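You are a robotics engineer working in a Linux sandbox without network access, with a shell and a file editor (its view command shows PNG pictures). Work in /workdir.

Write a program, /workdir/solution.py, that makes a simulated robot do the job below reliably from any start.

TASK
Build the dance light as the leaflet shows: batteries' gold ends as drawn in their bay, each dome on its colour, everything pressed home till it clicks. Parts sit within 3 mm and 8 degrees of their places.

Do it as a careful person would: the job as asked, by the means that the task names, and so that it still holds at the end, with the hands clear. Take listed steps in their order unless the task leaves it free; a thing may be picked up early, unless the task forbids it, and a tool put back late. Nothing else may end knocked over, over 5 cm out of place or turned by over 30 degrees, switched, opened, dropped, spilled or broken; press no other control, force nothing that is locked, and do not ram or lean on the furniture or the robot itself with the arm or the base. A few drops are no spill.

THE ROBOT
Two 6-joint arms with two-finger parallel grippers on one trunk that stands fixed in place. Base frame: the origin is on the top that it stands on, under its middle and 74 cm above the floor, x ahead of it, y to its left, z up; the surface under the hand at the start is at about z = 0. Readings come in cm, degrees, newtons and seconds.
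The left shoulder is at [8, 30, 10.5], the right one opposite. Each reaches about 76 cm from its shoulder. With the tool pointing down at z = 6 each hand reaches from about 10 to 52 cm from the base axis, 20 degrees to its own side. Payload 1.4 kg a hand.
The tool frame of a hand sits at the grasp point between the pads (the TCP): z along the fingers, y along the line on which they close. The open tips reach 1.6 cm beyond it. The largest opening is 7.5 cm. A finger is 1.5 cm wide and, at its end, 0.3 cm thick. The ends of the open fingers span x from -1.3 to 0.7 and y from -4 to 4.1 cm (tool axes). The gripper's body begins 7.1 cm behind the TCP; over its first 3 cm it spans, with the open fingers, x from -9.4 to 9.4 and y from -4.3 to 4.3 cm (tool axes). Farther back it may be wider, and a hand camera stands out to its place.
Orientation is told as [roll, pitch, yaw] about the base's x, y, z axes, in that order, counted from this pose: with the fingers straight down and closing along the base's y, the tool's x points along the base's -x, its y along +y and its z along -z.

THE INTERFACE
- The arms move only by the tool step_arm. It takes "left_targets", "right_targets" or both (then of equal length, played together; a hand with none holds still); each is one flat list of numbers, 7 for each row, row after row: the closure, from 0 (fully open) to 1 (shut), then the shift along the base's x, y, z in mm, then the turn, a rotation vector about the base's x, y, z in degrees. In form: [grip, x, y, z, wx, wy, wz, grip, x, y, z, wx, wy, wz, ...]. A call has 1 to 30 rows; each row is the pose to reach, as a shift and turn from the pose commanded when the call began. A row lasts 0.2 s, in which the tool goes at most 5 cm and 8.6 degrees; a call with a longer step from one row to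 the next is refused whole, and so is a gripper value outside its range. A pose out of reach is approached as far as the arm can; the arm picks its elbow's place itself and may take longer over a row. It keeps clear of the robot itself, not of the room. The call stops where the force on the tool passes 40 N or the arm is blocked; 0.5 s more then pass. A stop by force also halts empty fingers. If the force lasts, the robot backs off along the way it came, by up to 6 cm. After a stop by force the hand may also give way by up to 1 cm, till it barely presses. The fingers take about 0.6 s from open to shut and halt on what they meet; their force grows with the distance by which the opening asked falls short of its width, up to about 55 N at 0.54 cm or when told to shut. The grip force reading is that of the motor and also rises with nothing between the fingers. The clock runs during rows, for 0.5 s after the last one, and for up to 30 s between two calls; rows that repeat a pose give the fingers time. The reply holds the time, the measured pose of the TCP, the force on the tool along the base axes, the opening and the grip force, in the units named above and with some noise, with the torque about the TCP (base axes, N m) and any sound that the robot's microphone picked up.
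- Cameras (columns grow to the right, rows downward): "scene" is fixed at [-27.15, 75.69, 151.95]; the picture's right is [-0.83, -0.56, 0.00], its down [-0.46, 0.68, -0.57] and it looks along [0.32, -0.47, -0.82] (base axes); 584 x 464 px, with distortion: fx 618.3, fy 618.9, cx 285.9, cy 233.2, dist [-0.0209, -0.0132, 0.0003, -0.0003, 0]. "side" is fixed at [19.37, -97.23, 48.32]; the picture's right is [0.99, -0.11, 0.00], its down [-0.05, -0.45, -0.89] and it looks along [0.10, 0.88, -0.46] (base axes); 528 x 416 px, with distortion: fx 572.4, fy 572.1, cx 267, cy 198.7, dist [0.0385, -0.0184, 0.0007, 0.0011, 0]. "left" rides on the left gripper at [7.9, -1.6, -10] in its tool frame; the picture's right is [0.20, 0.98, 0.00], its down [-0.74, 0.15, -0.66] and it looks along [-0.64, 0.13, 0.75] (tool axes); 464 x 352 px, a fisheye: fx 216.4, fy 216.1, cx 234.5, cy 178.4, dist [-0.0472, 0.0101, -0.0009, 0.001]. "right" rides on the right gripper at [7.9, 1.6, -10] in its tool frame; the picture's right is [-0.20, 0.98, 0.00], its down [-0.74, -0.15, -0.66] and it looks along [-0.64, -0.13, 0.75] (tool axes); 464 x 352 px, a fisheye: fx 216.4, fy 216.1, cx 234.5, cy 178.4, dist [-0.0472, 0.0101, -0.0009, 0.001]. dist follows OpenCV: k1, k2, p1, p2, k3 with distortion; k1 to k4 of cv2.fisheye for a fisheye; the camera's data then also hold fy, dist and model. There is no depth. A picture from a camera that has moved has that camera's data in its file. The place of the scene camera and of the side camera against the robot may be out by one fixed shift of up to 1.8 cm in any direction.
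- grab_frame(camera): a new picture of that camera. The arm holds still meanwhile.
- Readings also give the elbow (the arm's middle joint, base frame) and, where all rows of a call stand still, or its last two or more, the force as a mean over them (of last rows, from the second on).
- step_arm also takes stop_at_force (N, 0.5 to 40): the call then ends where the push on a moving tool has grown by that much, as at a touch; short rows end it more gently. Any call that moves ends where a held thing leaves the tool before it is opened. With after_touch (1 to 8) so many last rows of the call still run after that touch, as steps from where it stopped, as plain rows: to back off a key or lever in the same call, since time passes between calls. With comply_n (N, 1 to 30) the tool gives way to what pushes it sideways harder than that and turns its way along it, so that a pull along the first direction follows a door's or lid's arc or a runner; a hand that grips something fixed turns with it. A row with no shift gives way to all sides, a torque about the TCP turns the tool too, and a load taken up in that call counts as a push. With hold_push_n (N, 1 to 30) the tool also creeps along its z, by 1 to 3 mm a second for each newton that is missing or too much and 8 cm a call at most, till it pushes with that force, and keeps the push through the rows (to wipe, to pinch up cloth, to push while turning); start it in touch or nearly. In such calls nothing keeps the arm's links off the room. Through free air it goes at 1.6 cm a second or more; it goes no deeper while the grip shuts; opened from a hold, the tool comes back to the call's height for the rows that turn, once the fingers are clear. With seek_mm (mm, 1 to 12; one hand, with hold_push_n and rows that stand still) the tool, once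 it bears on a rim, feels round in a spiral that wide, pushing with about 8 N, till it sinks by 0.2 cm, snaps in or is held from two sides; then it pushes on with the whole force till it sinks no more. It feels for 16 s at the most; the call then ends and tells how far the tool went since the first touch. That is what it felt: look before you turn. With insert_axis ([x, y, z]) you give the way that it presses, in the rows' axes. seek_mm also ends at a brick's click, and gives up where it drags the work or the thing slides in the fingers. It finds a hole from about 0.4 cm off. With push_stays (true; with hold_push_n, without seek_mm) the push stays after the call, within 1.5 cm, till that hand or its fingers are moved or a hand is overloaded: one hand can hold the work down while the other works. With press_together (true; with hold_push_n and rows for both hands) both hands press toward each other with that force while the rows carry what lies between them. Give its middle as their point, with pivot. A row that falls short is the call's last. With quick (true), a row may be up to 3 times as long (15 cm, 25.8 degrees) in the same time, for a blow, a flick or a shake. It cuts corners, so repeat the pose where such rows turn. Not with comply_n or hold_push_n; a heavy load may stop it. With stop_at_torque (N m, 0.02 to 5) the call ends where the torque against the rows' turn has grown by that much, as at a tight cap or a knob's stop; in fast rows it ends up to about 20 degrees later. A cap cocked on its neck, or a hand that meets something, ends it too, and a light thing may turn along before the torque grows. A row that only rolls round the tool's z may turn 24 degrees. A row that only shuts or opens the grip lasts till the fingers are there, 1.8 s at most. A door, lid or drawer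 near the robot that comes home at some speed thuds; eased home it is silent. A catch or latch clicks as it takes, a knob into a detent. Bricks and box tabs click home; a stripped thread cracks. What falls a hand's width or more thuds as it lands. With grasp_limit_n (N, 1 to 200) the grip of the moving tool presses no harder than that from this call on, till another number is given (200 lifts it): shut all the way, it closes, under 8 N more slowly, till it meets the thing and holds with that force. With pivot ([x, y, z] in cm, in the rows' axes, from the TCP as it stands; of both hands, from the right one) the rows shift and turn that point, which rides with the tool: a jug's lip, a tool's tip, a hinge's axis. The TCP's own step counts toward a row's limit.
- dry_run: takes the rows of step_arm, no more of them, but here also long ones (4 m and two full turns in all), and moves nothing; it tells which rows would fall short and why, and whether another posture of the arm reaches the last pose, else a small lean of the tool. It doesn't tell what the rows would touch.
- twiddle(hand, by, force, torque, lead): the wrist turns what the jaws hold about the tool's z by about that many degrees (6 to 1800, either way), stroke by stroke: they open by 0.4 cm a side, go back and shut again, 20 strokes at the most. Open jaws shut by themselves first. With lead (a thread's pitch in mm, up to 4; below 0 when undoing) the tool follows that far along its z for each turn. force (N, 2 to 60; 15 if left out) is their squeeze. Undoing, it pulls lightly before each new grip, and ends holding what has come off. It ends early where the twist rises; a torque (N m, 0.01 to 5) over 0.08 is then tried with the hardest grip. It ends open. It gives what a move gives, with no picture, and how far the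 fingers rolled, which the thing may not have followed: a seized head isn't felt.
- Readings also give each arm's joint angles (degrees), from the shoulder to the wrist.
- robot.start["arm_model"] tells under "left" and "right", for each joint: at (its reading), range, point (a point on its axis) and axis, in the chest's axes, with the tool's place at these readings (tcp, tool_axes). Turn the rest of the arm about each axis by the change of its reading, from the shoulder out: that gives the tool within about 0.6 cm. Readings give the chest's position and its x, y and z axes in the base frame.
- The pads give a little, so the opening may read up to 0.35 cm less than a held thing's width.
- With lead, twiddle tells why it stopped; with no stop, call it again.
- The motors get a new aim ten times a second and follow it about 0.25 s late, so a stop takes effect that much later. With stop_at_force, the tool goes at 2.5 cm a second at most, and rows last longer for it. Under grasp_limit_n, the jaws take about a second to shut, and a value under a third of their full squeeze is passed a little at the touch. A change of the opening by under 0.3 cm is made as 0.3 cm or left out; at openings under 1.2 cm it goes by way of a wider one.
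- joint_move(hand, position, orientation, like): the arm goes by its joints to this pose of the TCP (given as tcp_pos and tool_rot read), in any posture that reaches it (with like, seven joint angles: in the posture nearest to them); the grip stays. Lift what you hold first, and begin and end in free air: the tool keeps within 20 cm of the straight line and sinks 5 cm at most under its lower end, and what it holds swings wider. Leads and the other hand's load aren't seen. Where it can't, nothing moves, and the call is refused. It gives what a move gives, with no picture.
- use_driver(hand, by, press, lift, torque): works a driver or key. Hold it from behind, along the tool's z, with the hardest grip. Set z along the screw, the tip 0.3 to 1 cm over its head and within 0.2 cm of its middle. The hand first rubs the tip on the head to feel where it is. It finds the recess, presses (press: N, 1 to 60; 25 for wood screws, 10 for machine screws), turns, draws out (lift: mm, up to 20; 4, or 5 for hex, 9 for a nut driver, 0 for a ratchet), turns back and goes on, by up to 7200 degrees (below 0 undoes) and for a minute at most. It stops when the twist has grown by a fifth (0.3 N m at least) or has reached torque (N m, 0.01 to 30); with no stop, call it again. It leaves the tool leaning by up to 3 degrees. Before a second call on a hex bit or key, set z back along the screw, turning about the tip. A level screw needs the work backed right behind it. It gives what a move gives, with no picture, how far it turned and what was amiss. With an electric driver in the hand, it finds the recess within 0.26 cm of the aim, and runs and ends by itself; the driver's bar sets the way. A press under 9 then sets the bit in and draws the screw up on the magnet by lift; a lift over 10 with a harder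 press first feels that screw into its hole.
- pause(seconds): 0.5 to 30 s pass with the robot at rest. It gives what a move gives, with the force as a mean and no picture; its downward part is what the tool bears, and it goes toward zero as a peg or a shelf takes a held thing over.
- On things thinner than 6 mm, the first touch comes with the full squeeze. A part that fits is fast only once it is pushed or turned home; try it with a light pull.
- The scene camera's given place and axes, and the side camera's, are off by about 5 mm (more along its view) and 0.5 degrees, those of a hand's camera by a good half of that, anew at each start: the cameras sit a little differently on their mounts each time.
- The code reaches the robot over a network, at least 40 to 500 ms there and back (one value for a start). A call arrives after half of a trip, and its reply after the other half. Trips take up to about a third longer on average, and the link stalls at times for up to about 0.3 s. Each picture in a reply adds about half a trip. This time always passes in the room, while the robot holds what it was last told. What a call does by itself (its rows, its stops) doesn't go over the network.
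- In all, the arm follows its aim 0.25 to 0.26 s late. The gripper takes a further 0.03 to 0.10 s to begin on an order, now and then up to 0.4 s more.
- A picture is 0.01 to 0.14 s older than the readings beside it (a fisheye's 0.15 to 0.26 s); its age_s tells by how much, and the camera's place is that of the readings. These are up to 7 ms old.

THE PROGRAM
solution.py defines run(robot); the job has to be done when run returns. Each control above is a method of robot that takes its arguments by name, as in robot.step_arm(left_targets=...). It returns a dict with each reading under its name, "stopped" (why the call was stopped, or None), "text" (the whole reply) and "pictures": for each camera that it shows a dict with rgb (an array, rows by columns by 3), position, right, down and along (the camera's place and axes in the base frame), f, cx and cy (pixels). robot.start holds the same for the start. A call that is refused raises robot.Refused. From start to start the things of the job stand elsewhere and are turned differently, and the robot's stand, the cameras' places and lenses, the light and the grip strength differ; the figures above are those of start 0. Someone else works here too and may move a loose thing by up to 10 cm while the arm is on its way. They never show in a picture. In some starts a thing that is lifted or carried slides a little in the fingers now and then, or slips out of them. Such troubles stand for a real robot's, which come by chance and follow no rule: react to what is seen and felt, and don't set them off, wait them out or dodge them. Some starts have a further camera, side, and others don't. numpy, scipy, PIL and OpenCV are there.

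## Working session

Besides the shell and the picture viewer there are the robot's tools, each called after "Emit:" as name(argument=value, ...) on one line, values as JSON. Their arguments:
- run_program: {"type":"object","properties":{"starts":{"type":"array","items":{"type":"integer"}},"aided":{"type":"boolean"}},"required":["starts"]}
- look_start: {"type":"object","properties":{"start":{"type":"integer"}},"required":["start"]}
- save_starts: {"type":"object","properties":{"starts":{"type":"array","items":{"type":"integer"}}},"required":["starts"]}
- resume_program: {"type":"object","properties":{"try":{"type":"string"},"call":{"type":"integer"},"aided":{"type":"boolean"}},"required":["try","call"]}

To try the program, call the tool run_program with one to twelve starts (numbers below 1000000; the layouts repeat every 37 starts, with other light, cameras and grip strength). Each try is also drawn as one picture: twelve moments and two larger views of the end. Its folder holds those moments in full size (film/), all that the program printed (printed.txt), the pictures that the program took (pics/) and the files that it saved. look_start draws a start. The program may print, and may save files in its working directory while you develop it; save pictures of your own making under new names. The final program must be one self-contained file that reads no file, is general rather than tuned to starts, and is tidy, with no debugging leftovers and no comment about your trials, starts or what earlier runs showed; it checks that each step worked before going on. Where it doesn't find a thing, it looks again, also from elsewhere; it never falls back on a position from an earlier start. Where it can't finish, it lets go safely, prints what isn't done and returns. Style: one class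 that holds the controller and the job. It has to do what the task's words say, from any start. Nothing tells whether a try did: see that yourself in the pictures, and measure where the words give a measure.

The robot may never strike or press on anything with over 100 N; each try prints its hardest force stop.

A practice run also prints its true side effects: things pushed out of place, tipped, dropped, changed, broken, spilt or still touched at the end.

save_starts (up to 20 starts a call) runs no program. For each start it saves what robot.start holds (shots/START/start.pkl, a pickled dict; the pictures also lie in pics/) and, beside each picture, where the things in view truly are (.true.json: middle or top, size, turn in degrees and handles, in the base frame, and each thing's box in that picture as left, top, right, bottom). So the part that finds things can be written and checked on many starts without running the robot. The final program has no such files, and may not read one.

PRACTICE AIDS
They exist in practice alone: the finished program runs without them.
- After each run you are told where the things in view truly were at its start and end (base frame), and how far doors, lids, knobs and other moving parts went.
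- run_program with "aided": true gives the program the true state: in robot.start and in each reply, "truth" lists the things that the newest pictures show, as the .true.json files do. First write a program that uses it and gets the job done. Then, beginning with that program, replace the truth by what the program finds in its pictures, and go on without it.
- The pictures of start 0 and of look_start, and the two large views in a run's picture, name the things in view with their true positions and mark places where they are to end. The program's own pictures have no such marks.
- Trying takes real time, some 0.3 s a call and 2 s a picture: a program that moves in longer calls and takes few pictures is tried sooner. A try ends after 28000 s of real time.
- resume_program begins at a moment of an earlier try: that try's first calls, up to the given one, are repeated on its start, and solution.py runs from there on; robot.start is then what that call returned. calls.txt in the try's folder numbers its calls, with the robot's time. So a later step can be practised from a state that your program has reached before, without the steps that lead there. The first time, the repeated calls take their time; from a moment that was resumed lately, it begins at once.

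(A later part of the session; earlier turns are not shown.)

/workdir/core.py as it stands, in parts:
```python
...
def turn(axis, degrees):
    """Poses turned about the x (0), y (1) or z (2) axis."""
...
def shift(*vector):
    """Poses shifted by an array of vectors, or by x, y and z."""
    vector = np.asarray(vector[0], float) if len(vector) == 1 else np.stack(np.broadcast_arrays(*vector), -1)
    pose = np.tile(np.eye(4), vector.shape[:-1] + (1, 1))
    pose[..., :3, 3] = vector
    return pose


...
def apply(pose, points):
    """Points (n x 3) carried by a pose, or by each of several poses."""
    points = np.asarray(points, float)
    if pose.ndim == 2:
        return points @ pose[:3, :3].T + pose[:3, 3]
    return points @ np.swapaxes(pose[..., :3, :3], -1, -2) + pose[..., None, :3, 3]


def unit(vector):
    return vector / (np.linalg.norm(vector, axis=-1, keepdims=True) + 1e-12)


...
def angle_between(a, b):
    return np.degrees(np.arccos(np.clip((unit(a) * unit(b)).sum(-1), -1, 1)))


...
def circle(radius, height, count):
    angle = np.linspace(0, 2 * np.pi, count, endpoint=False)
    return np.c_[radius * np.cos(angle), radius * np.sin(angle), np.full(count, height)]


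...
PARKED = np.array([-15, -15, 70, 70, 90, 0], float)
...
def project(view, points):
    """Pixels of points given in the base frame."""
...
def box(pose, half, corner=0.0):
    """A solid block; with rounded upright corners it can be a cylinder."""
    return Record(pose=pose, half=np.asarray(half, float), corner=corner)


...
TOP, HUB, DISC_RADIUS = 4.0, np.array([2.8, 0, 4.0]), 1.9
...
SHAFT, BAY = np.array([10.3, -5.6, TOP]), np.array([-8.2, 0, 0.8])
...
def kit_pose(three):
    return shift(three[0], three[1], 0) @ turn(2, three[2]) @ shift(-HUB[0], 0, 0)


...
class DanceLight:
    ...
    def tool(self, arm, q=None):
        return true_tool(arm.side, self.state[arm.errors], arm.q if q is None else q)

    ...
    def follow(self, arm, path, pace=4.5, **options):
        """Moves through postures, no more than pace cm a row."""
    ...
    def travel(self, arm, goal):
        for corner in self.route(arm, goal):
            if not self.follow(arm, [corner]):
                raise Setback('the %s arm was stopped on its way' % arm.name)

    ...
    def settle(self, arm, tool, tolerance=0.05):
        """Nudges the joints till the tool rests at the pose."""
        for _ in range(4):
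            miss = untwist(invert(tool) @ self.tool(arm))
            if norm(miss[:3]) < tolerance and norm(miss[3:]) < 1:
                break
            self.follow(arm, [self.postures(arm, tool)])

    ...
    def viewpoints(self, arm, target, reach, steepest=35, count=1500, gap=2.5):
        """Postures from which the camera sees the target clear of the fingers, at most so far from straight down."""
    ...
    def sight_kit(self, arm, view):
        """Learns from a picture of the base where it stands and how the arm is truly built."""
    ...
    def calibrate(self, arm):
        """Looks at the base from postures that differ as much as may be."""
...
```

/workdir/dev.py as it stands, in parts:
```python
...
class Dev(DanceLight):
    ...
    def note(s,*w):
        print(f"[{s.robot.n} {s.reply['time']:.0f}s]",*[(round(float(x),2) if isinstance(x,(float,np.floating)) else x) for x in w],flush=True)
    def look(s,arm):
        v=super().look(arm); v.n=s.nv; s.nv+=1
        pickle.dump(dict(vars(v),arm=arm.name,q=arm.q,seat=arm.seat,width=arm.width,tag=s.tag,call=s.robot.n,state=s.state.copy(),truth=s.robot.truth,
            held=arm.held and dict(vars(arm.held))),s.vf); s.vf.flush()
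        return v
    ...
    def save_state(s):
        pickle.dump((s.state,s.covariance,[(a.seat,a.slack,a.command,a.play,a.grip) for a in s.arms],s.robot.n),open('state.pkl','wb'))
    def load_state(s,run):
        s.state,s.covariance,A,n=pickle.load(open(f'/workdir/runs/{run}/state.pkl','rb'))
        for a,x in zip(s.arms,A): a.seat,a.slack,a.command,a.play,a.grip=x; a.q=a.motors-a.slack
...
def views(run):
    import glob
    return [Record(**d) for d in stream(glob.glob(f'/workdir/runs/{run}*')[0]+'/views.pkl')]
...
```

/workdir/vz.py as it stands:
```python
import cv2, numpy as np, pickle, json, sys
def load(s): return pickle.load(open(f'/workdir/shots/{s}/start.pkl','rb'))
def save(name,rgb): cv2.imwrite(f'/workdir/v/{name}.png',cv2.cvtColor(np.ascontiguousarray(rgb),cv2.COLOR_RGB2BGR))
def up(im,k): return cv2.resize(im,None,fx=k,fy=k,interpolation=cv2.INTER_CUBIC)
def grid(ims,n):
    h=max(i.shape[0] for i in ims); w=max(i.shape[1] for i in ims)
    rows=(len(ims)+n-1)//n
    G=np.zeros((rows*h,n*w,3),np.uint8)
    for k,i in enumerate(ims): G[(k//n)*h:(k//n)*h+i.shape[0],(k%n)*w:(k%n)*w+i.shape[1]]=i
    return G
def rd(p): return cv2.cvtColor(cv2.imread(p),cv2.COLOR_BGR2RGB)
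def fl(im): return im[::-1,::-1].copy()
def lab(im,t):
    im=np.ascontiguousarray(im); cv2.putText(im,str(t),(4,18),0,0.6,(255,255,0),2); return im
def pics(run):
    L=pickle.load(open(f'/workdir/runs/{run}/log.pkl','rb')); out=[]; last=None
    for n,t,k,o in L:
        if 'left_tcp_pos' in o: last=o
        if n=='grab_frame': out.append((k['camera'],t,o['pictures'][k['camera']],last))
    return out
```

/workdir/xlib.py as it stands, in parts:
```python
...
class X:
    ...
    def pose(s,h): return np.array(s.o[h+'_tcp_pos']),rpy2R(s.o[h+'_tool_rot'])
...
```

```bash
cd /workdir && python3 -c "
import pickle,numpy as np
np.set_printoptions(precision=2,suppress=True,linewidth=200,sign=' ',floatmode='fixed')
c,o=pickle.load(open('runs/008_start0/fr.pkl','rb'))
q0=o[0][5]
for tag,t,tot,p,r,q in o: print(tag,np.round((p-c)*10-tot,1),np.round(np.array(r)-o[0][4],1),q-q0)
"
```

```text
zero [ 2.50  1.10 -2.70] [ 0.00  0.00  0.00] [ 0.00  0.00  0.00  0.00  0.00  0.00]
zero [ 2.50  1.10 -2.70] [-0.10  0.00  0.00] [-0.04 -0.01  0.03 -0.03 -0.12 -0.04]
zero [ 2.50  1.00 -2.70] [-0.10  0.00  0.00] [-0.03 -0.01  0.02 -0.03 -0.11 -0.03]
zero [ 2.50  1.00 -2.70] [-0.10  0.00  0.00] [-0.03 -0.01  0.02 -0.03 -0.11 -0.03]
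tiny [ 2.40  1.00 -2.70] [-0.10  0.00  0.00] [-0.02 -0.03  0.05 -0.04 -0.11 -0.02]
tiny [ 2.40  1.00 -2.60] [-0.10  0.00  0.00] [-0.02 -0.03  0.05 -0.04 -0.11 -0.02]
tiny [ 2.40  1.00 -2.60] [-0.10  0.00  0.00] [-0.02 -0.03  0.05 -0.04 -0.11 -0.02]
tiny [ 2.40  1.00 -2.60] [-0.10  0.00  0.00] [-0.02 -0.03  0.05 -0.04 -0.11 -0.02]
tiny [ 2.30  1.00 -2.60] [-0.10  0.00  0.00] [-0.02 -0.05  0.08 -0.04 -0.11 -0.02]
tiny [ 2.30  1.00 -2.60] [-0.10  0.00  0.00] [-0.02 -0.05  0.08 -0.04 -0.11 -0.02]
down1 [ 2.20  0.80 -2.60] [-0.10  0.10  0.00] [ 0.01  0.01  0.21 -0.14 -0.11  0.02]
down1 [ 1.20  1.60 -3.50] [ 0.00  0.20  0.00] [-0.02 -0.23  0.92 -0.49 -0.04 -0.00]
down1 [ 0.70  1.50 -3.30] [ 0.00  0.20  0.00] [ 0.02 -0.36  1.27 -0.71 -0.03  0.04]
down1 [ 0.90  1.80 -3.00] [ 0.00  0.20  0.00] [-0.03 -0.36  1.43 -0.87 -0.05 -0.01]
down1 [ 1.60  1.70 -3.10] [-0.10  0.10  0.00] [-0.09 -0.34  1.69 -1.26 -0.15 -0.07]
down1 [ 1.20  1.50 -2.50] [-0.10  0.10  0.00] [-0.04 -0.43  1.89 -1.38 -0.13 -0.03]
down1 [-0.10  2.20 -3.90] [ 0.00  0.30  0.00] [-0.05 -0.63  2.64 -1.71 -0.07 -0.02]
down1 [ 0.20  1.90 -3.10] [-0.10  0.10  0.00] [-0.05 -0.75  2.89 -2.06 -0.13 -0.03]
down1 [-0.10  2.60 -4.10] [-0.10  0.30  0.10] [-0.14 -0.74  3.30 -2.28 -0.17 -0.01]
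down1 [ 0.40  2.30 -3.00] [-0.10  0.10  0.10] [-0.11 -0.80  3.39 -2.51 -0.12  0.00]
down1 [ 0.50  2.00 -2.50] [-0.10  0.00  0.00] [-0.07 -0.85  3.59 -2.75 -0.13 -0.06]
down1 [ 0.40  1.90 -2.50] [-0.10  0.10  0.00] [-0.06 -0.79  3.72 -2.85 -0.14 -0.04]
down1 [ 0.60  1.90 -2.00] [-0.10  0.00  0.00] [-0.06 -0.85  3.94 -3.10 -0.12 -0.05]
down1 [ 0.30  1.70 -2.30] [-0.10  0.10  0.00] [-0.02 -0.84  4.19 -3.27 -0.12 -0.01]
down1 [ 0.70  1.60 -3.00] [-0.10  0.00  0.00] [-0.02 -0.87  4.65 -3.79 -0.11 -0.02]
down1 [ 0.60  1.50 -2.10] [-0.10  0.00  0.00] [-0.00 -0.89  4.69 -3.82 -0.10  0.00]
down5 [ 1.40  1.20 -1.80] [-0.10  0.00  0.00] [ 0.00 -0.77  5.62 -4.86 -0.10  0.00]
down5 [ 0.50  1.60 -3.80] [-0.10  0.20  0.00] [-0.03 -0.90  7.32 -6.24 -0.14 -0.01]
down5 [ 0.30  1.80 -4.50] [-0.10  0.30  0.00] [-0.05 -0.90  8.60 -7.42 -0.17 -0.02]
down5 [ 1.00  2.10 -4.30] [-0.10  0.20  0.10] [-0.12 -0.88  9.69 -8.63 -0.14  0.00]
down5 [ 0.00  1.40 -4.50] [-0.10  0.30  0.00] [ 0.02 -0.92 10.90 -9.70 -0.14  0.04]
down5 [-0.20  1.90 -4.50] [-0.10  0.30  0.00] [ -0.04  -0.97  12.09 -10.85  -0.17  -0.01]
down5slow [ 0.90  1.70 -2.50] [-0.10  0.00  0.10] [ -0.04  -0.97  12.84 -11.90  -0.07   0.06]
down5slow [ 0.30  1.90 -2.80] [-0.10  0.10  0.10] [ -0.04  -0.94  13.99 -12.98  -0.09   0.06]
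down5slow [ 1.00  1.70 -1.30] [-0.20 -0.20  0.10] [ -0.07  -0.99  14.92 -14.17  -0.15   0.01]
down5slow [ 0.40  0.90 -1.10] [-0.10 -0.20  0.00] [  0.11  -0.92  15.93 -15.23  -0.02   0.09]
down5slow [ 0.50  1.50 -0.40] [-0.20 -0.30  0.10] [ -0.01  -0.94  16.97 -16.36  -0.11   0.07]
down5slow [ 0.50  1.20  1.10] [-0.20 -0.50  0.10] [  0.06  -0.98  17.87 -17.42  -0.05   0.10]
long [ 0.30  1.20  0.80] [-0.20 -0.50  0.10] [  0.07  -1.01  17.98 -17.50  -0.04   0.11]
long [ 0.10  1.30  0.60] [-0.20 -0.50  0.10] [  0.06  -1.06  18.08 -17.56  -0.04   0.11]
up1 [ 0.00  1.10 -0.40] [-0.20 -0.40  0.10] [  0.09  -0.98  17.96 -17.42  -0.05   0.14]
up1 [ 0.10  1.40 -1.40] [-0.20 -0.40  0.10] [  0.04  -0.98  17.96 -17.42  -0.07   0.10]
up1 [ 0.00  1.10 -2.30] [-0.20 -0.40  0.10] [  0.09  -0.98  17.94 -17.40  -0.05   0.14]
up1 [ 0.00  1.00 -3.20] [-0.20 -0.50  0.10] [  0.11  -1.06  18.04 -17.52  -0.02   0.16]
up1 [-0.30  0.70 -4.20] [-0.20 -0.40  0.00] [  0.16  -1.01  17.95 -17.38  -0.06   0.11]
up1 [-0.30  1.50 -4.80] [-0.20 -0.30  0.10] [  0.04  -1.00  17.83 -17.16  -0.09   0.10]
up1 [-1.10  1.20 -5.60] [-0.20 -0.20  0.10] [  0.12  -1.07  17.84 -17.02  -0.07   0.18]
up1 [-1.10  1.40 -5.80] [-0.20 -0.10  0.10] [  0.08  -1.02  17.58 -16.70  -0.11   0.16]
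up1 [-1.40  1.00 -6.10] [-0.20 -0.10  0.00] [  0.14  -1.06  17.47 -16.55  -0.12   0.13]
up1 [-0.80  1.00 -5.90] [-0.20 -0.10  0.00] [  0.11  -0.98  17.08 -16.25  -0.13   0.10]
up1 [-0.10  1.30 -5.20] [-0.20 -0.20  0.10] [  0.05  -1.00  16.74 -15.99  -0.10   0.12]
up1 [-0.30  1.40 -5.80] [-0.20 -0.10  0.10] [  0.04  -0.97  16.60 -15.77  -0.12   0.12]
up1 [-0.50  0.90 -6.70] [-0.20 -0.20  0.10] [  0.13  -1.06  16.71 -15.90  -0.07   0.19]
up1 [-0.10  1.50 -6.70] [-0.20 -0.10  0.10] [  0.01  -0.97  16.34 -15.52  -0.13   0.10]
up1 [-0.70  1.70 -6.50] [-0.20  0.00  0.10] [  0.00  -1.05  16.15 -15.14  -0.15   0.10]
up1 [-0.30  1.10 -5.10] [-0.20 -0.20  0.10] [  0.09  -1.15  15.77 -14.87  -0.08   0.16]
up10 [-0.10  1.10 -7.40] [-0.20  0.00  0.10] [  0.06  -1.09  13.89 -12.85  -0.13   0.15]
up10 [-0.40  1.30 -8.40] [-0.10  0.20  0.10] [  0.07  -1.08  11.78 -10.54  -0.06   0.18]
up10 [ 0.40  0.80 -7.20] [-0.20  0.00  0.00] [ 0.07 -1.09  9.30 -8.25 -0.17  0.07]
up10 [ 0.60  1.40 -7.50] [-0.20 -0.10  0.10] [-0.01 -1.14  7.18 -6.18 -0.14  0.07]
up10 [ 0.30  0.90 -5.10] [-0.20 -0.20  0.10] [ 0.08 -1.06  4.28 -3.47 -0.09  0.16]
```

```bash
cd /workdir
cat >> dev.py <<'EOF'
def startup(d,gauge=True):
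    for a in d.arms: d.follow(a,[PARKED])
    d.state[34:]=30,3,0
    if gauge:
        b=[t for t in d.robot.truth if 'base' in t['name']][0]
        K=shift(*b['centre'][:2],0)@turn(2,b['yaw']); d.state[34:]=*apply(K,HUB)[:2],b['yaw']; d.covariance[34:,34:]=np.diag([.03,.03,.3])**2
    d.room=[box(shift(63,5,15),(15,60,15)),box(shift(30,3,4),(25,55,5))]
    for a in d.arms:
        Q=d.viewpoints(a,[30,3,4],30); d.travel(a,Q[np.abs(Q-a.q).max(1).argmin()])
        d.sight_kit(a,d.look(a)); d.calibrate(a); d.travel(a,PARKED)
def room0(d,dx=0,dy=0):
    d.room=[box(shift(35.75+dx,19.5+dy,.4),(14.75,10.5,.4)),box(shift(35.75+dx,-33.5+dy,.4),(14.75,10.5,.4)),
            box(shift(53+dx,-3+dy,0)@turn(1,25)@shift(3,0,15),(3.5,21,16)),box(shift(48+dx,52+dy,5.5),(17,14,6)),box(shift(80+dx,0,20),(4,80,30))]
def closeup(d,a,P,reach,slant,n=1,tag='',gap=1.5):
    """n views at about that slant, spread in azimuth"""
    Q=np.vstack([d.viewpoints(a,P,reach,slant+8,4000,gap) for k in range(3)])
    C=(d.tool(a,Q)@a.seat)[:,:3,3]-P; s=angle_between(C,Z); k=s>slant-8; Q=Q[k]; C=C[k]
    if not len(Q): d.note('no view',tag); return
    ch=[np.abs(Q-a.q).max(1).argmin()]
    while len(ch)<n: ch.append(angle_between(C[:,None],C[ch]).min(1).argmax())
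    for i in ch:
        d.tag=tag; d.travel(a,Q[i]); d.look(a)
EOF
cat > solution.py <<'EOF'
import sys
sys.path.insert(0,'/workdir')
from dev import *
def run(robot):
    d=Dev(robot); startup(d); d.save_state(); d.note('SAVED')
    L,R=d.arms; room0(d)
    d.room+=[box(shift(36,-33,2),(30,20,2.3)),box(shift(36,20,2),(20,14,2)),box(shift(45,-31,4),(7,8,5.5))]
    for tag,P in (('bat',(25.5,15.4,2)),('cover',(28,26,1.5)),('bulb',(43.1,24.3,1.5)),('bulb2',(33,6.8,.7)),('bay',apply(d.kit,BAY))):
        closeup(d,L,np.array(P),13,0,1,tag); closeup(d,L,np.array(P),13,45,2,tag)
    d.travel(L,PARKED)
    for tag,P in (('yellow',(29.5,-41.7,2.2)),('blue',(30.5,-27.8,2.5)),('knob',(35.7,-44.1,1.7)),('spindle',(42.5,-34.5,4)),('ball',(47.5,-27,4.5))):
        closeup(d,R,np.array(P),15,10,1,tag); closeup(d,R,np.array(P),14,50,2,tag);closeup(d,R,np.array(P),14,70,1,tag)
    d.travel(R,PARKED)
    d.note(time.time()-d.t0)
EOF
```

```text
(no output)
```

Emit:
run_program(starts=[0], aided=true)

```text
start 0: the program ran to its end; ended at 128 s after 74 calls; force stops 0; side effects: none; picture: runs/009_start0/film.png
truly, at the start (base frame, cm): dance light base middle [34.9, -7.5, 2.6], turned -81.0 degrees; battery middle [25.5, 18.2, 2.1], turned -90.0 degrees; battery middle [25.5, 12.6, 2.1], turned -90.0 degrees; battery cover middle [28.0, 26.0, 1.7], turned -90.0 degrees; led bulb middle [43.5, 31.8, 0.7], turned 43.0 degrees; led bulb middle [33.0, 6.8, 0.7], turned 37.0 degrees; led bulb middle [43.1, 24.3, 1.5], turned -114.0 degrees; led bulb middle [46.8, 12.7, 1.5], turned 122.0 degrees; led bulb middle [51.3, 30.4, 0.7], turned 56.0 degrees; led bulb middle [32.0, 14.0, 1.5], turned 119.0 degrees; red dome middle [45.2, -50.8, 1.4],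 turned -161.0 degrees; orange dome middle [15.4, -27.4, 1.4], turned -179.0 degrees; yellow dome middle [29.5, -41.7, 2.2], turned 66.0 degrees; green dome middle [17.0, -32.8, 1.4], turned 65.0 degrees; blue dome middle [30.5, -27.8, 2.5], turned -90.0 degrees; purple dome middle [24.0, -24.6, 2.2], turned -129.0 degrees
truly, at the end (base frame, cm): dance light base middle [34.9, -7.5, 2.6], turned -81.0 degrees; battery middle [25.5, 18.2, 2.1], turned -90.0 degrees; battery middle [25.5, 12.6, 2.1], turned -90.0 degrees; battery cover middle [28.0, 26.0, 1.7], turned -90.0 degrees; led bulb middle [43.5, 31.8, 0.7], turned 43.0 degrees; led bulb middle [33.0, 6.8, 0.7], turned 37.0 degrees; led bulb middle [43.1, 24.3, 1.5], turned -114.0 degrees; led bulb middle [46.8, 12.7, 1.5], turned 122.0 degrees; led bulb middle [51.3, 30.4, 0.7], turned 56.0 degrees; led bulb middle [32.0, 14.0, 1.5], turned 119.0 degrees; red dome middle [45.2, -50.8, 1.4], turned -161.0 degrees; orange dome middle [15.4, -27.4, 1.4], turned -179.0 degrees; yellow dome middle [29.5, -41.7, 2.2], turned 66.0 degrees; green dome middle [17.0, -32.8, 1.4], turned 65.0 degrees; blue dome middle [30.5, -27.8, 2.5], turned -90.0 degrees; purple dome middle [24.0, -24.6, 2.2], turned -129.0 degrees
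[4 7s] kit left [ 0.04 -0.23 -0.68 -0.66  0.67 -0.04] [ 0.    0.   -0.   -0.01  0.01 -0.  ] [ 35.34 -10.27 -81.01]
[6 11s] kit left [ 0.02 -0.33  0.21 -0.32 -0.97  0.27] [-0.01 -0.    0.   -0.07 -0.06  0.02] [ 35.34 -10.27 -81.1 ]
[8 13s] kit left [ 0.03 -0.04  0.04 -0.15 -0.03  0.11] [ 0.   -0.01  0.02 -0.07  0.01  0.05] [ 35.34 -10.27 -81.09]
[10 16s] kit left [ 0.04 -0.04 -0.07  0.11 -0.21 -0.13] [ 0.02 -0.01 -0.03  0.06 -0.13 -0.08] [ 35.34 -10.27 -81.1 ]
[12 18s] kit left [ 0.02  0.   -0.04  0.01  0.25 -0.07] [ 0.01  0.   -0.03  0.02  0.19 -0.04] [ 35.34 -10.27 -81.08]
[14 22s] kit left [-0.08 -0.02 -0.01 -0.24 -0.    0.03] [-0.02 -0.    0.01 -0.12 -0.01  0.03] [ 35.34 -10.27 -81.07]
[16 25s] kit left [-0.05  0.    0.   -0.01 -0.06 -0.07] [-0.01 -0.    0.   -0.01 -0.03 -0.05] [ 35.34 -10.27 -81.07]
[18 27s] kit left [ 0.04 -0.03 -0.01 -0.26 -0.07  0.  ] [ 0.02 -0.02 -0.01 -0.18 -0.05  0.  ] [ 35.34 -10.27 -81.08]
[22 36s] kit right [ 0.05 -0.39 -1.22 -3.6   0.27  1.94] [ 0.   -0.    0.01 -0.17 -0.01  0.03] [ 35.34 -10.27 -81.  ]
[24 40s] kit right [ 0.75  0.17  0.19 -1.2  -0.77 -0.22] [ 0.01 -0.    0.01 -0.13 -0.01 -0.07] [ 35.34 -10.26 -81.1 ]
[26 42s] kit right [ 0.13  0.12 -0.02 -0.3   0.07 -0.07] [ 0.01  0.03 -0.02 -0.17  0.04 -0.05] [ 35.34 -10.26 -81.07]
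[28 45s] kit right [ 0.03  0.05  0.03 -0.25 -0.04  0.07] [ 0.01  0.02  0.01 -0.17 -0.01  0.04] [ 35.34 -10.26 -81.06]
[30 47s] kit right [ 0.02  0.09  0.04 -0.3   0.26 -0.06] [ 0.    0.02  0.01 -0.18  0.11 -0.04] [ 35.34 -10.26 -81.06]
[33 53s] kit right [-0.01 -0.02 -0.01  0.12 -0.11 -0.02] [-0.   -0.   -0.    0.06 -0.05 -0.  ] [ 35.34 -10.26 -81.06]
[35 56s] kit right [-0.03 -0.04 -0.02 -0.04  0.09  0.11] [-0.01 -0.02 -0.02 -0.03  0.04  0.09] [ 35.34 -10.26 -81.07]
[38 60s] kit right [ 0.12  0.12  0.07  0.08 -0.05 -0.09] [ 0.06  0.06  0.03  0.05 -0.02 -0.08] [ 35.34 -10.26 -81.06]
[39 65s] SAVED
[39 65s] no view bat
[43 71s] no view cover
[43 71s] no view cover
[43 71s] no view bulb
[43 71s] no view bulb
[43 71s] no view bulb2
[43 71s] no view bulb2
[43 71s] no view bay
[43 71s] no view bay
[65 112s] no view knob
[72 122s] no view knob
[72 122s] no view spindle
[72 122s] no view spindle
[72 122s] no view spindle
[72 122s] no view ball
[72 122s] no view ball
[72 122s] no view ball
[74 128s] 92.68
```

```bash
cd /workdir && cat > solution.py <<'EOF'
import sys
sys.path.insert(0,'/workdir')
from dev import *
def run(robot):
    d=Dev(robot); d.load_state('009_start0')
    L,R=d.arms; room0(d)
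    d.room+=[box(shift(26,-33,2),(14,20,2.3)),box(shift(25.5,15,2),(3,5,2)),box(shift(36,20,1),(20,14,1.7)),box(shift(45,-31,4),(7,8,5.5))]
    for tag,P in (('bat',(25.5,15.4,2)),('cover',(28,26,1.5)),('bulb',(43.1,24.3,1.5)),('bulb2',(33,6.8,.7)),('bay',apply(d.kit,BAY))):
        closeup(d,L,np.array(P),17.5,5,1,tag,1); closeup(d,L,np.array(P),15,50,2,tag,1)
    d.travel(L,PARKED)
    for tag,P in (('knob',(35.7,-44.1,1.7)),('spindle',(42.5,-34.5,4)),('ball',(47.5,-27,4.5))):
        closeup(d,R,np.array(P),20,10,1,tag,1); closeup(d,R,np.array(P),17,50,2,tag,1);closeup(d,R,np.array(P),15,70,2,tag,1)
    d.travel(R,PARKED)
    d.note(time.time()-d.t0)
EOF
```

```text
(no output)
```

Emit:
resume_program(try="009_start0", call=39)

```text
start 0: the program ran to its end; ended at 200 s after 84 calls; force stops 0; side effects: none; picture: runs/010_start0/film.png
truly, at the start (base frame, cm): dance light base middle [34.9, -7.5, 2.6], turned -81.0 degrees; battery middle [25.5, 18.2, 2.1], turned -90.0 degrees; battery middle [25.5, 12.6, 2.1], turned -90.0 degrees; battery cover middle [28.0, 26.0, 1.7], turned -90.0 degrees; led bulb middle [43.5, 31.8, 0.7], turned 43.0 degrees; led bulb middle [33.0, 6.8, 0.7], turned 37.0 degrees; led bulb middle [43.1, 24.3, 1.5], turned -114.0 degrees; led bulb middle [46.8, 12.7, 1.5], turned 122.0 degrees; led bulb middle [51.3, 30.4, 0.7], turned 56.0 degrees; led bulb middle [32.0, 14.0, 1.5], turned 119.0 degrees; red dome middle [45.2, -50.8, 1.4], turned -161.0 degrees; orange dome middle [15.4, -27.4, 1.4], turned -179.0 degrees; yellow dome middle [29.5, -41.7, 2.2], turned 66.0 degrees; green dome middle [17.0, -32.8, 1.4], turned 65.0 degrees; blue dome middle [30.5, -27.8, 2.5], turned -90.0 degrees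; purple dome middle [24.0, -24.6, 2.2], turned -129.0 degrees
truly, at the end (base frame, cm): dance light base middle [34.9, -7.5, 2.6], turned -81.0 degrees; battery middle [25.5, 18.2, 2.1], turned -90.0 degrees; battery middle [25.5, 12.6, 2.1], turned -90.0 degrees; battery cover middle [28.0, 26.0, 1.7], turned -90.0 degrees; led bulb middle [43.5, 31.8, 0.7], turned 43.0 degrees; led bulb middle [43.1, 24.3, 1.5], turned -114.0 degrees; led bulb middle [46.8, 12.7, 1.5], turned 122.0 degrees; led bulb middle [51.3, 30.4, 0.7], turned 56.0 degrees; led bulb middle [32.0, 14.0, 1.5], turned 119.0 degrees; red dome middle [45.2, -50.8, 1.4], turned -161.0 degrees; orange dome middle [15.4, -27.4, 1.4], turned -179.0 degrees; yellow dome middle [29.5, -41.7, 2.2], turned 66.0 degrees; green dome middle [17.0, -32.8, 1.4], turned 65.0 degrees; blue dome middle [30.5, -27.8, 2.5], turned -90.0 degrees; purple dome middle [24.0, -24.6, 2.2], turned -129.0 degrees; speed wheel middle [35.7, -44.1, 1.7], turned 89.0 degrees
[67 170s] no view spindle
[84 200s] 84.97
```

```bash
cd /workdir && cat >> dev.py <<'EOF'
def face(v,P,half=2.5,k=50,up=Z):
    """perspective view centred on P, plane through P square to the ray, k px/cm"""
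    P=np.asarray(P,float); r=unit(P-v.pose[:3,3]); u=unit(up-r*(up@r)); x=np.cross(r,u)
    hx,hy=(half,half) if np.isscalar(half) else half
    a,b=np.meshgrid(np.arange(-hx,hx,1/k),np.arange(hy,-hy,-1/k))
    return cv2.remap(v.rgb,project(v,P+a[...,None]*x+b[...,None]*u).astype(np.float32),None,cv2.INTER_CUBIC)
def plane(v,T,hx,hy,k=50):
    """picture on the x-y plane of pose T"""
    a,b=np.meshgrid(np.arange(-hx,hx,1/k),np.arange(hy,-hy,-1/k))
    return cv2.remap(v.rgb,project(v,T[:3,3]+a[...,None]*T[:3,0]+b[...,None]*T[:3,1]).astype(np.float32),None,cv2.INTER_CUBIC)
def ticks(im,k=50,g=1.0):
    im=(255*(im/255.)**g).astype(np.uint8); h,w=im.shape[:2]
    for i in range(-20,21):
        for j in range(-20,21):
            x,y=w//2+int(i*k),h//2+int(j*k)
            if 0<=x<w and 0<=y<h: cv2.circle(im,(x,y),2 if i==j==0 else 1,(255,0,255),-1)
    return im
EOF
cat > t4.py <<'EOF'
from dev import *
import vz
V=views('009')+views('010')
P={'bat':(25.5,18.2,2.1),'bulb':(43.1,24.3,1.5),'bulb2':(33,6.8,.7),'yellow':(29.5,-41.7,2.2),'blue':(30.5,-27.8,2.5),'knob':(35.7,-44.1,1.7)}
ims=[]
for v in V:
    if v.tag in P: ims.append(vz.lab(ticks(face(v,P[v.tag],3 if v.tag=='bat' else 2.4,45 if v.tag=='bat' else 56),45 if v.tag=='bat' else 56,.7),'%s %d'%(v.tag,angle_between(v.pose[:3,3]-P[v.tag],Z))))
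vz.save('a',vz.grid(ims,6)); print(len(ims))
EOF
python3 t4.py
```

```text
26
```

View /workdir/v/a.png

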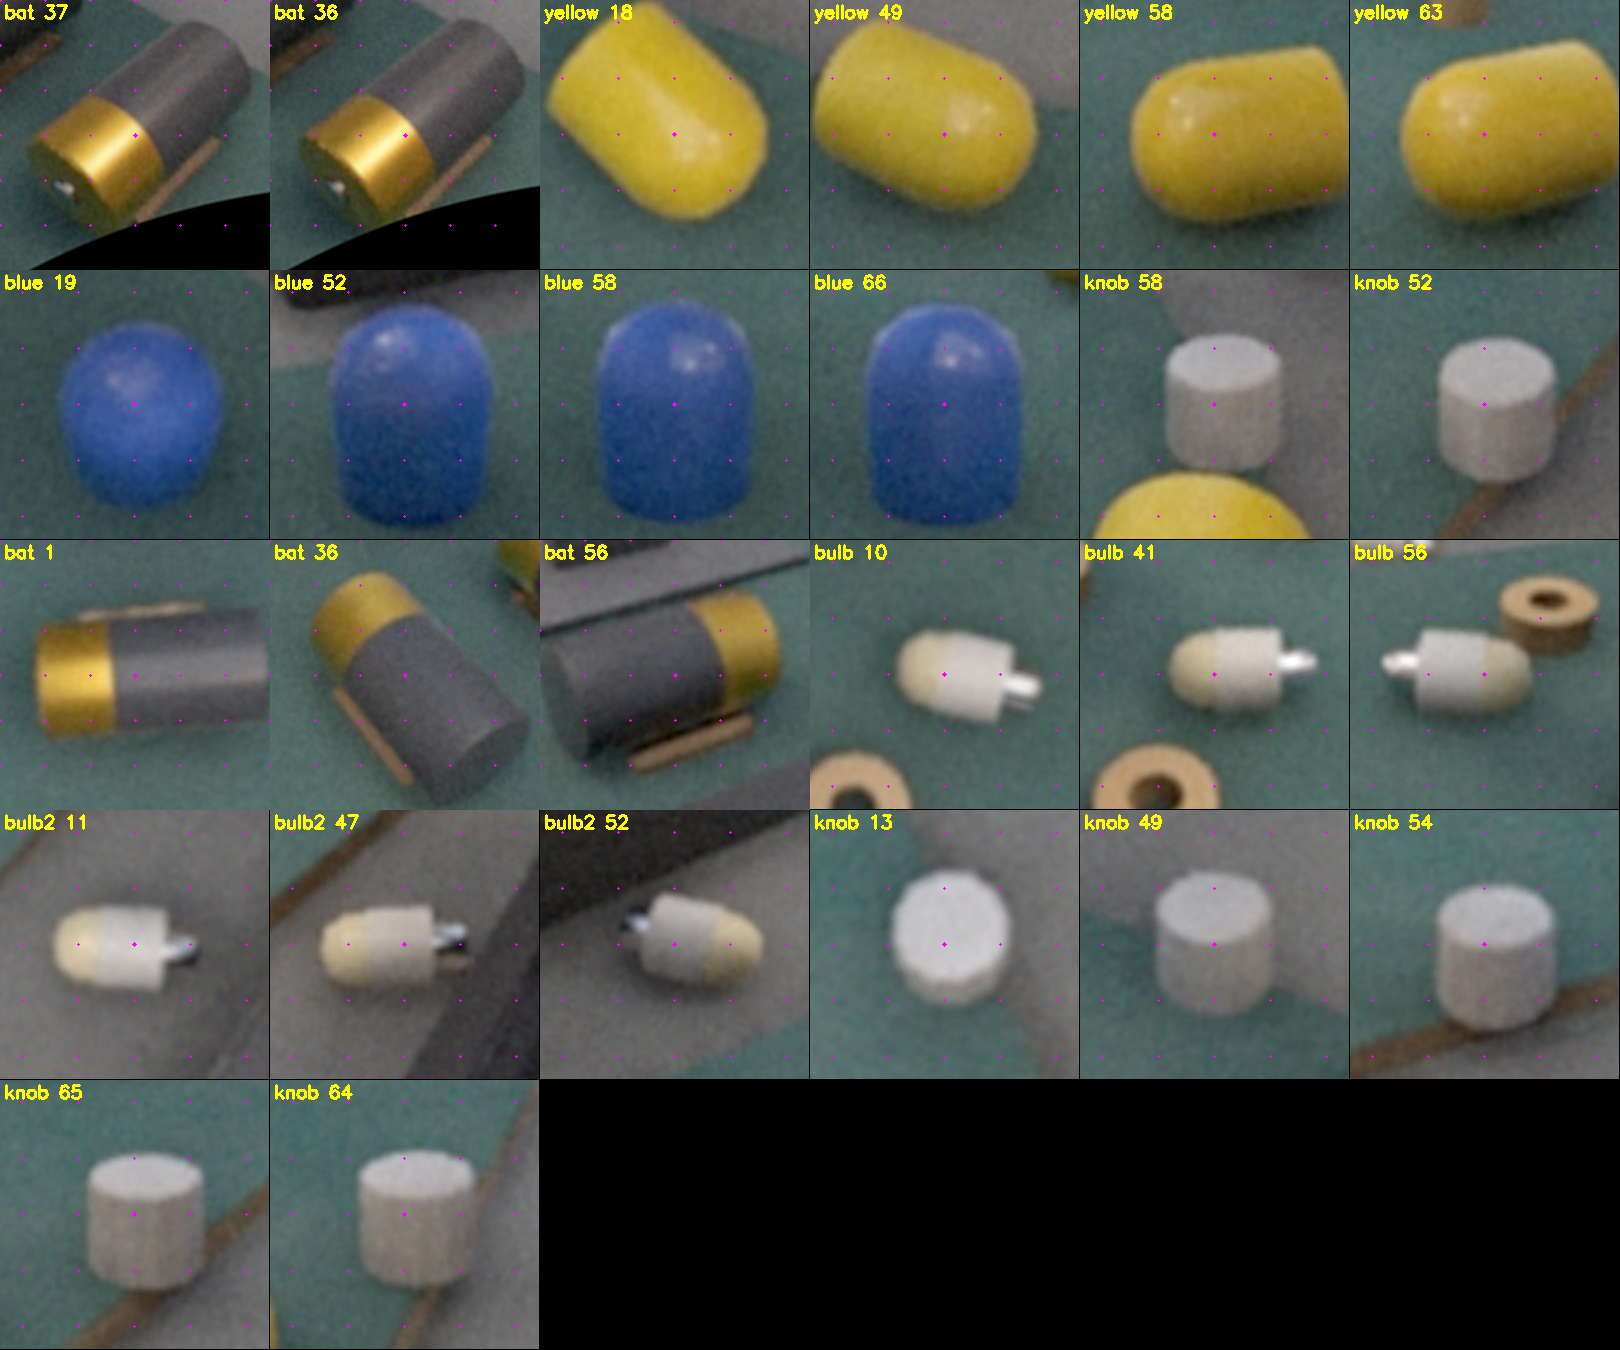

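```bash
cd /workdir && cat > t4.py <<'EOF'
from dev import *
import vz
V=views('010')
K=kit_pose(V[0].state[34:])
P={'cover':(28,26,1.5),'bay':apply(K,BAY+[0,0,1.5])}
ims=[]
for v in V:
    if v.tag in P: ims.append(vz.lab(ticks(face(v,P[v.tag],(7,6),36),36,.55),'%s %d'%(v.tag,angle_between(v.pose[:3,3]-P[v.tag],Z))))
vz.save('a',vz.grid(ims,3)); print(len(ims))
P={'spindle':(42.5,-34.5,4),'ball':(47.5,-27,4.5)}
ims=[]
for v in V:
    if v.tag in P: ims.append(vz.lab(ticks(face(v,P[v.tag],(7,6.5),28),28,.7),'%s %d'%(v.tag,angle_between(v.pose[:3,3]-P[v.tag],Z))))
vz.save('b',vz.grid(ims,4)); print(len(ims))
EOF
python3 t4.py
```

```text
6
8
```

View /workdir/v/a.png

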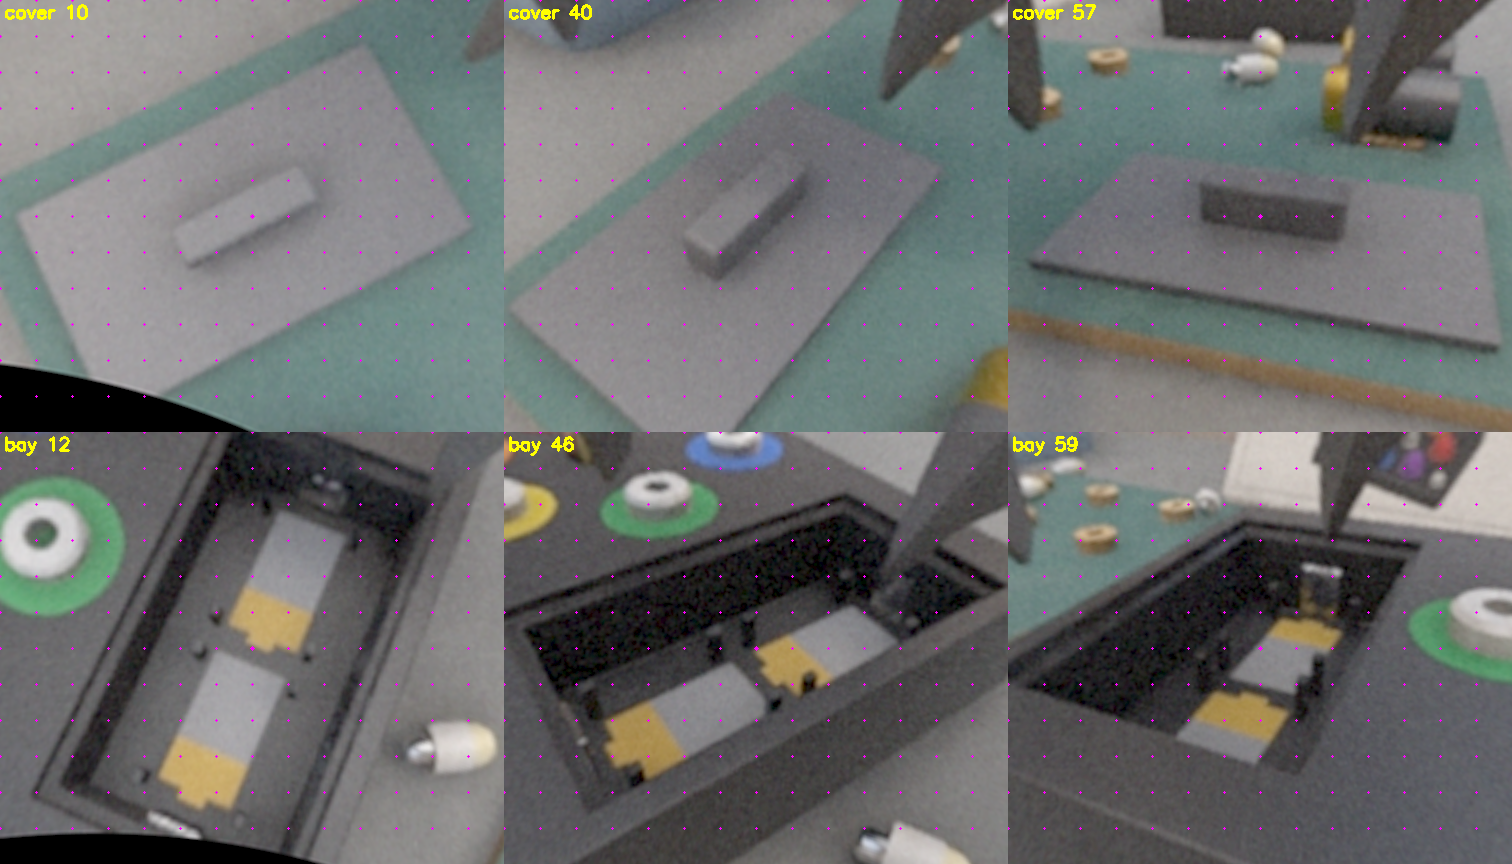

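View /workdir/v/b.png

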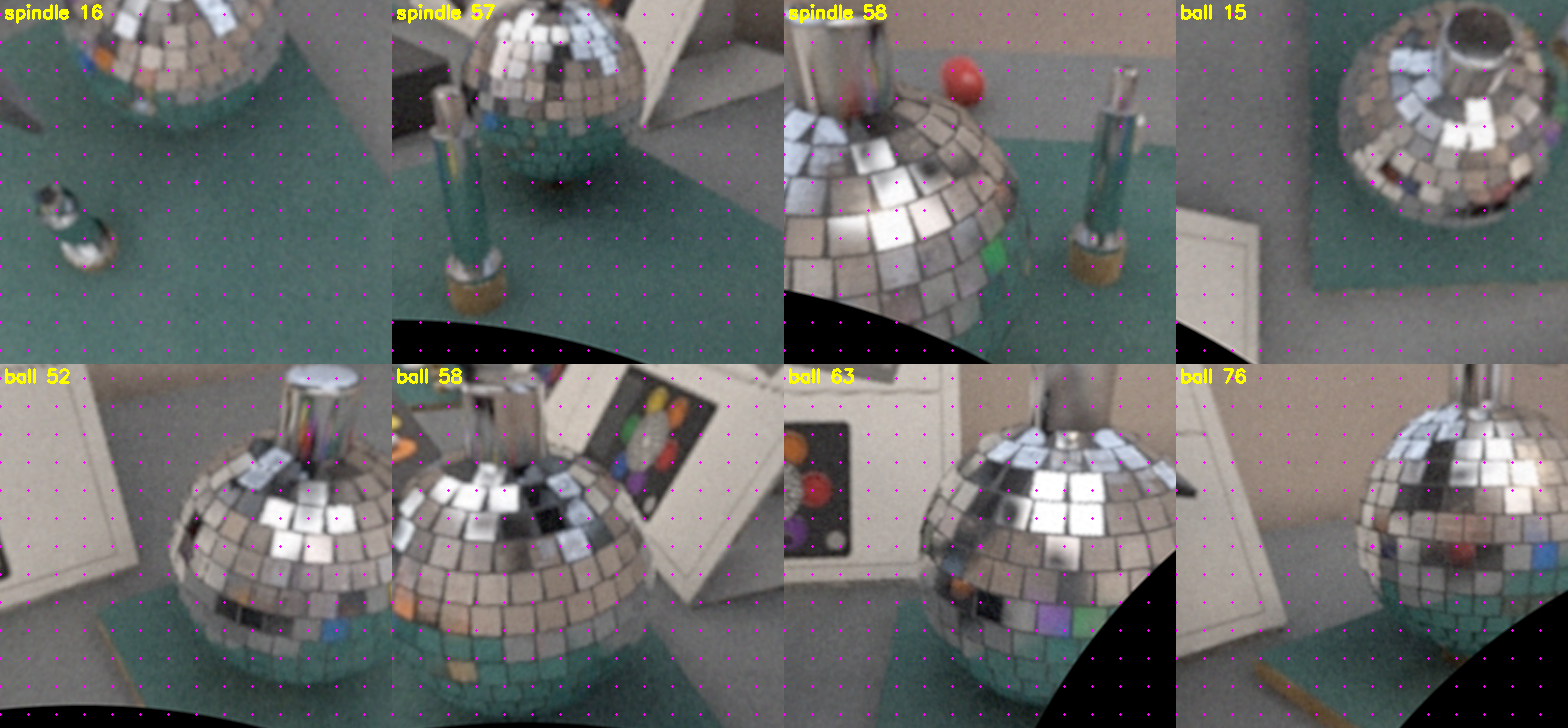

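```bash
cd /workdir && cat > t5.py <<'EOF'
from dev import *
import vz
V=[v for v in views('010') if v.tag in('spindle','ball')]
P={'spindle':(42.5,-34.5,4),'ball':(47.5,-27,4.5)}
def tri(picks):
    A=np.zeros((3,3));b=np.zeros(3)
    for i,(px,py) in picks.items():
        v=V[i];p=np.array(P[v.tag]);r=unit(p-v.pose[:3,3]);u=unit(Z-r*r[2]);x=np.cross(r,u)
        d=unit(p+x*(px/28-7)+u*(6.5-py/28)-v.pose[:3,3]);M=np.eye(3)-np.outer(d,d);A+=M;b+=M@v.pose[:3,3]
    return np.linalg.solve(A,b)
top=tri({0:(50,197),1:(55,92),2:(341,72)});fl=tri({0:(88,240),1:(82,268),2:(314,238)})
st=tri({3:(303,35),4:(322,14)});c=tri({3:(282,112),4:(297,191),5:(128,216),1:(163,88)})
print(top,fl,st,c)
ims=[]
def side(v,p,hx,hy,k):
    r=unit((v.pose[:3,3]-p)*[1,1,0]); T=shift(p); T[:3,:3]=np.c_[np.cross(Z,r),Z,r]; return ticks(plane(v,T,hx,hy,k),k,.7)
for i in (1,2,4,5,6,7): ims.append(side(V[i],np.r_[(top+fl)[:2]/2,5],1.6,5.5,70))
W=[v for v in views('009') if v.tag in('knob','yellow','blue')]
for v in W[2:4]: ims.append(side(v,np.r_[(top+fl)[:2]/2,5],1.6,5.5,70))
a=np.hstack(ims)
ims=[side(V[i],np.r_[c[:2],5],4.2,5.5,50) for i in (1,5,6,7)]
b=np.hstack(ims); G=np.zeros((a.shape[0]+b.shape[0],max(a.shape[1],b.shape[1]),3),np.uint8);G[:a.shape[0],:a.shape[1]]=a;G[a.shape[0]:,:b.shape[1]]=b
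vz.save('a',G)
EOF
python3 t5.py
```

```text
[ 38.11 -34.11   8.34] [ 38.07 -34.15   2.08] [ 44.64 -29.03  11.01] [ 44.51 -29.2    5.33]
```

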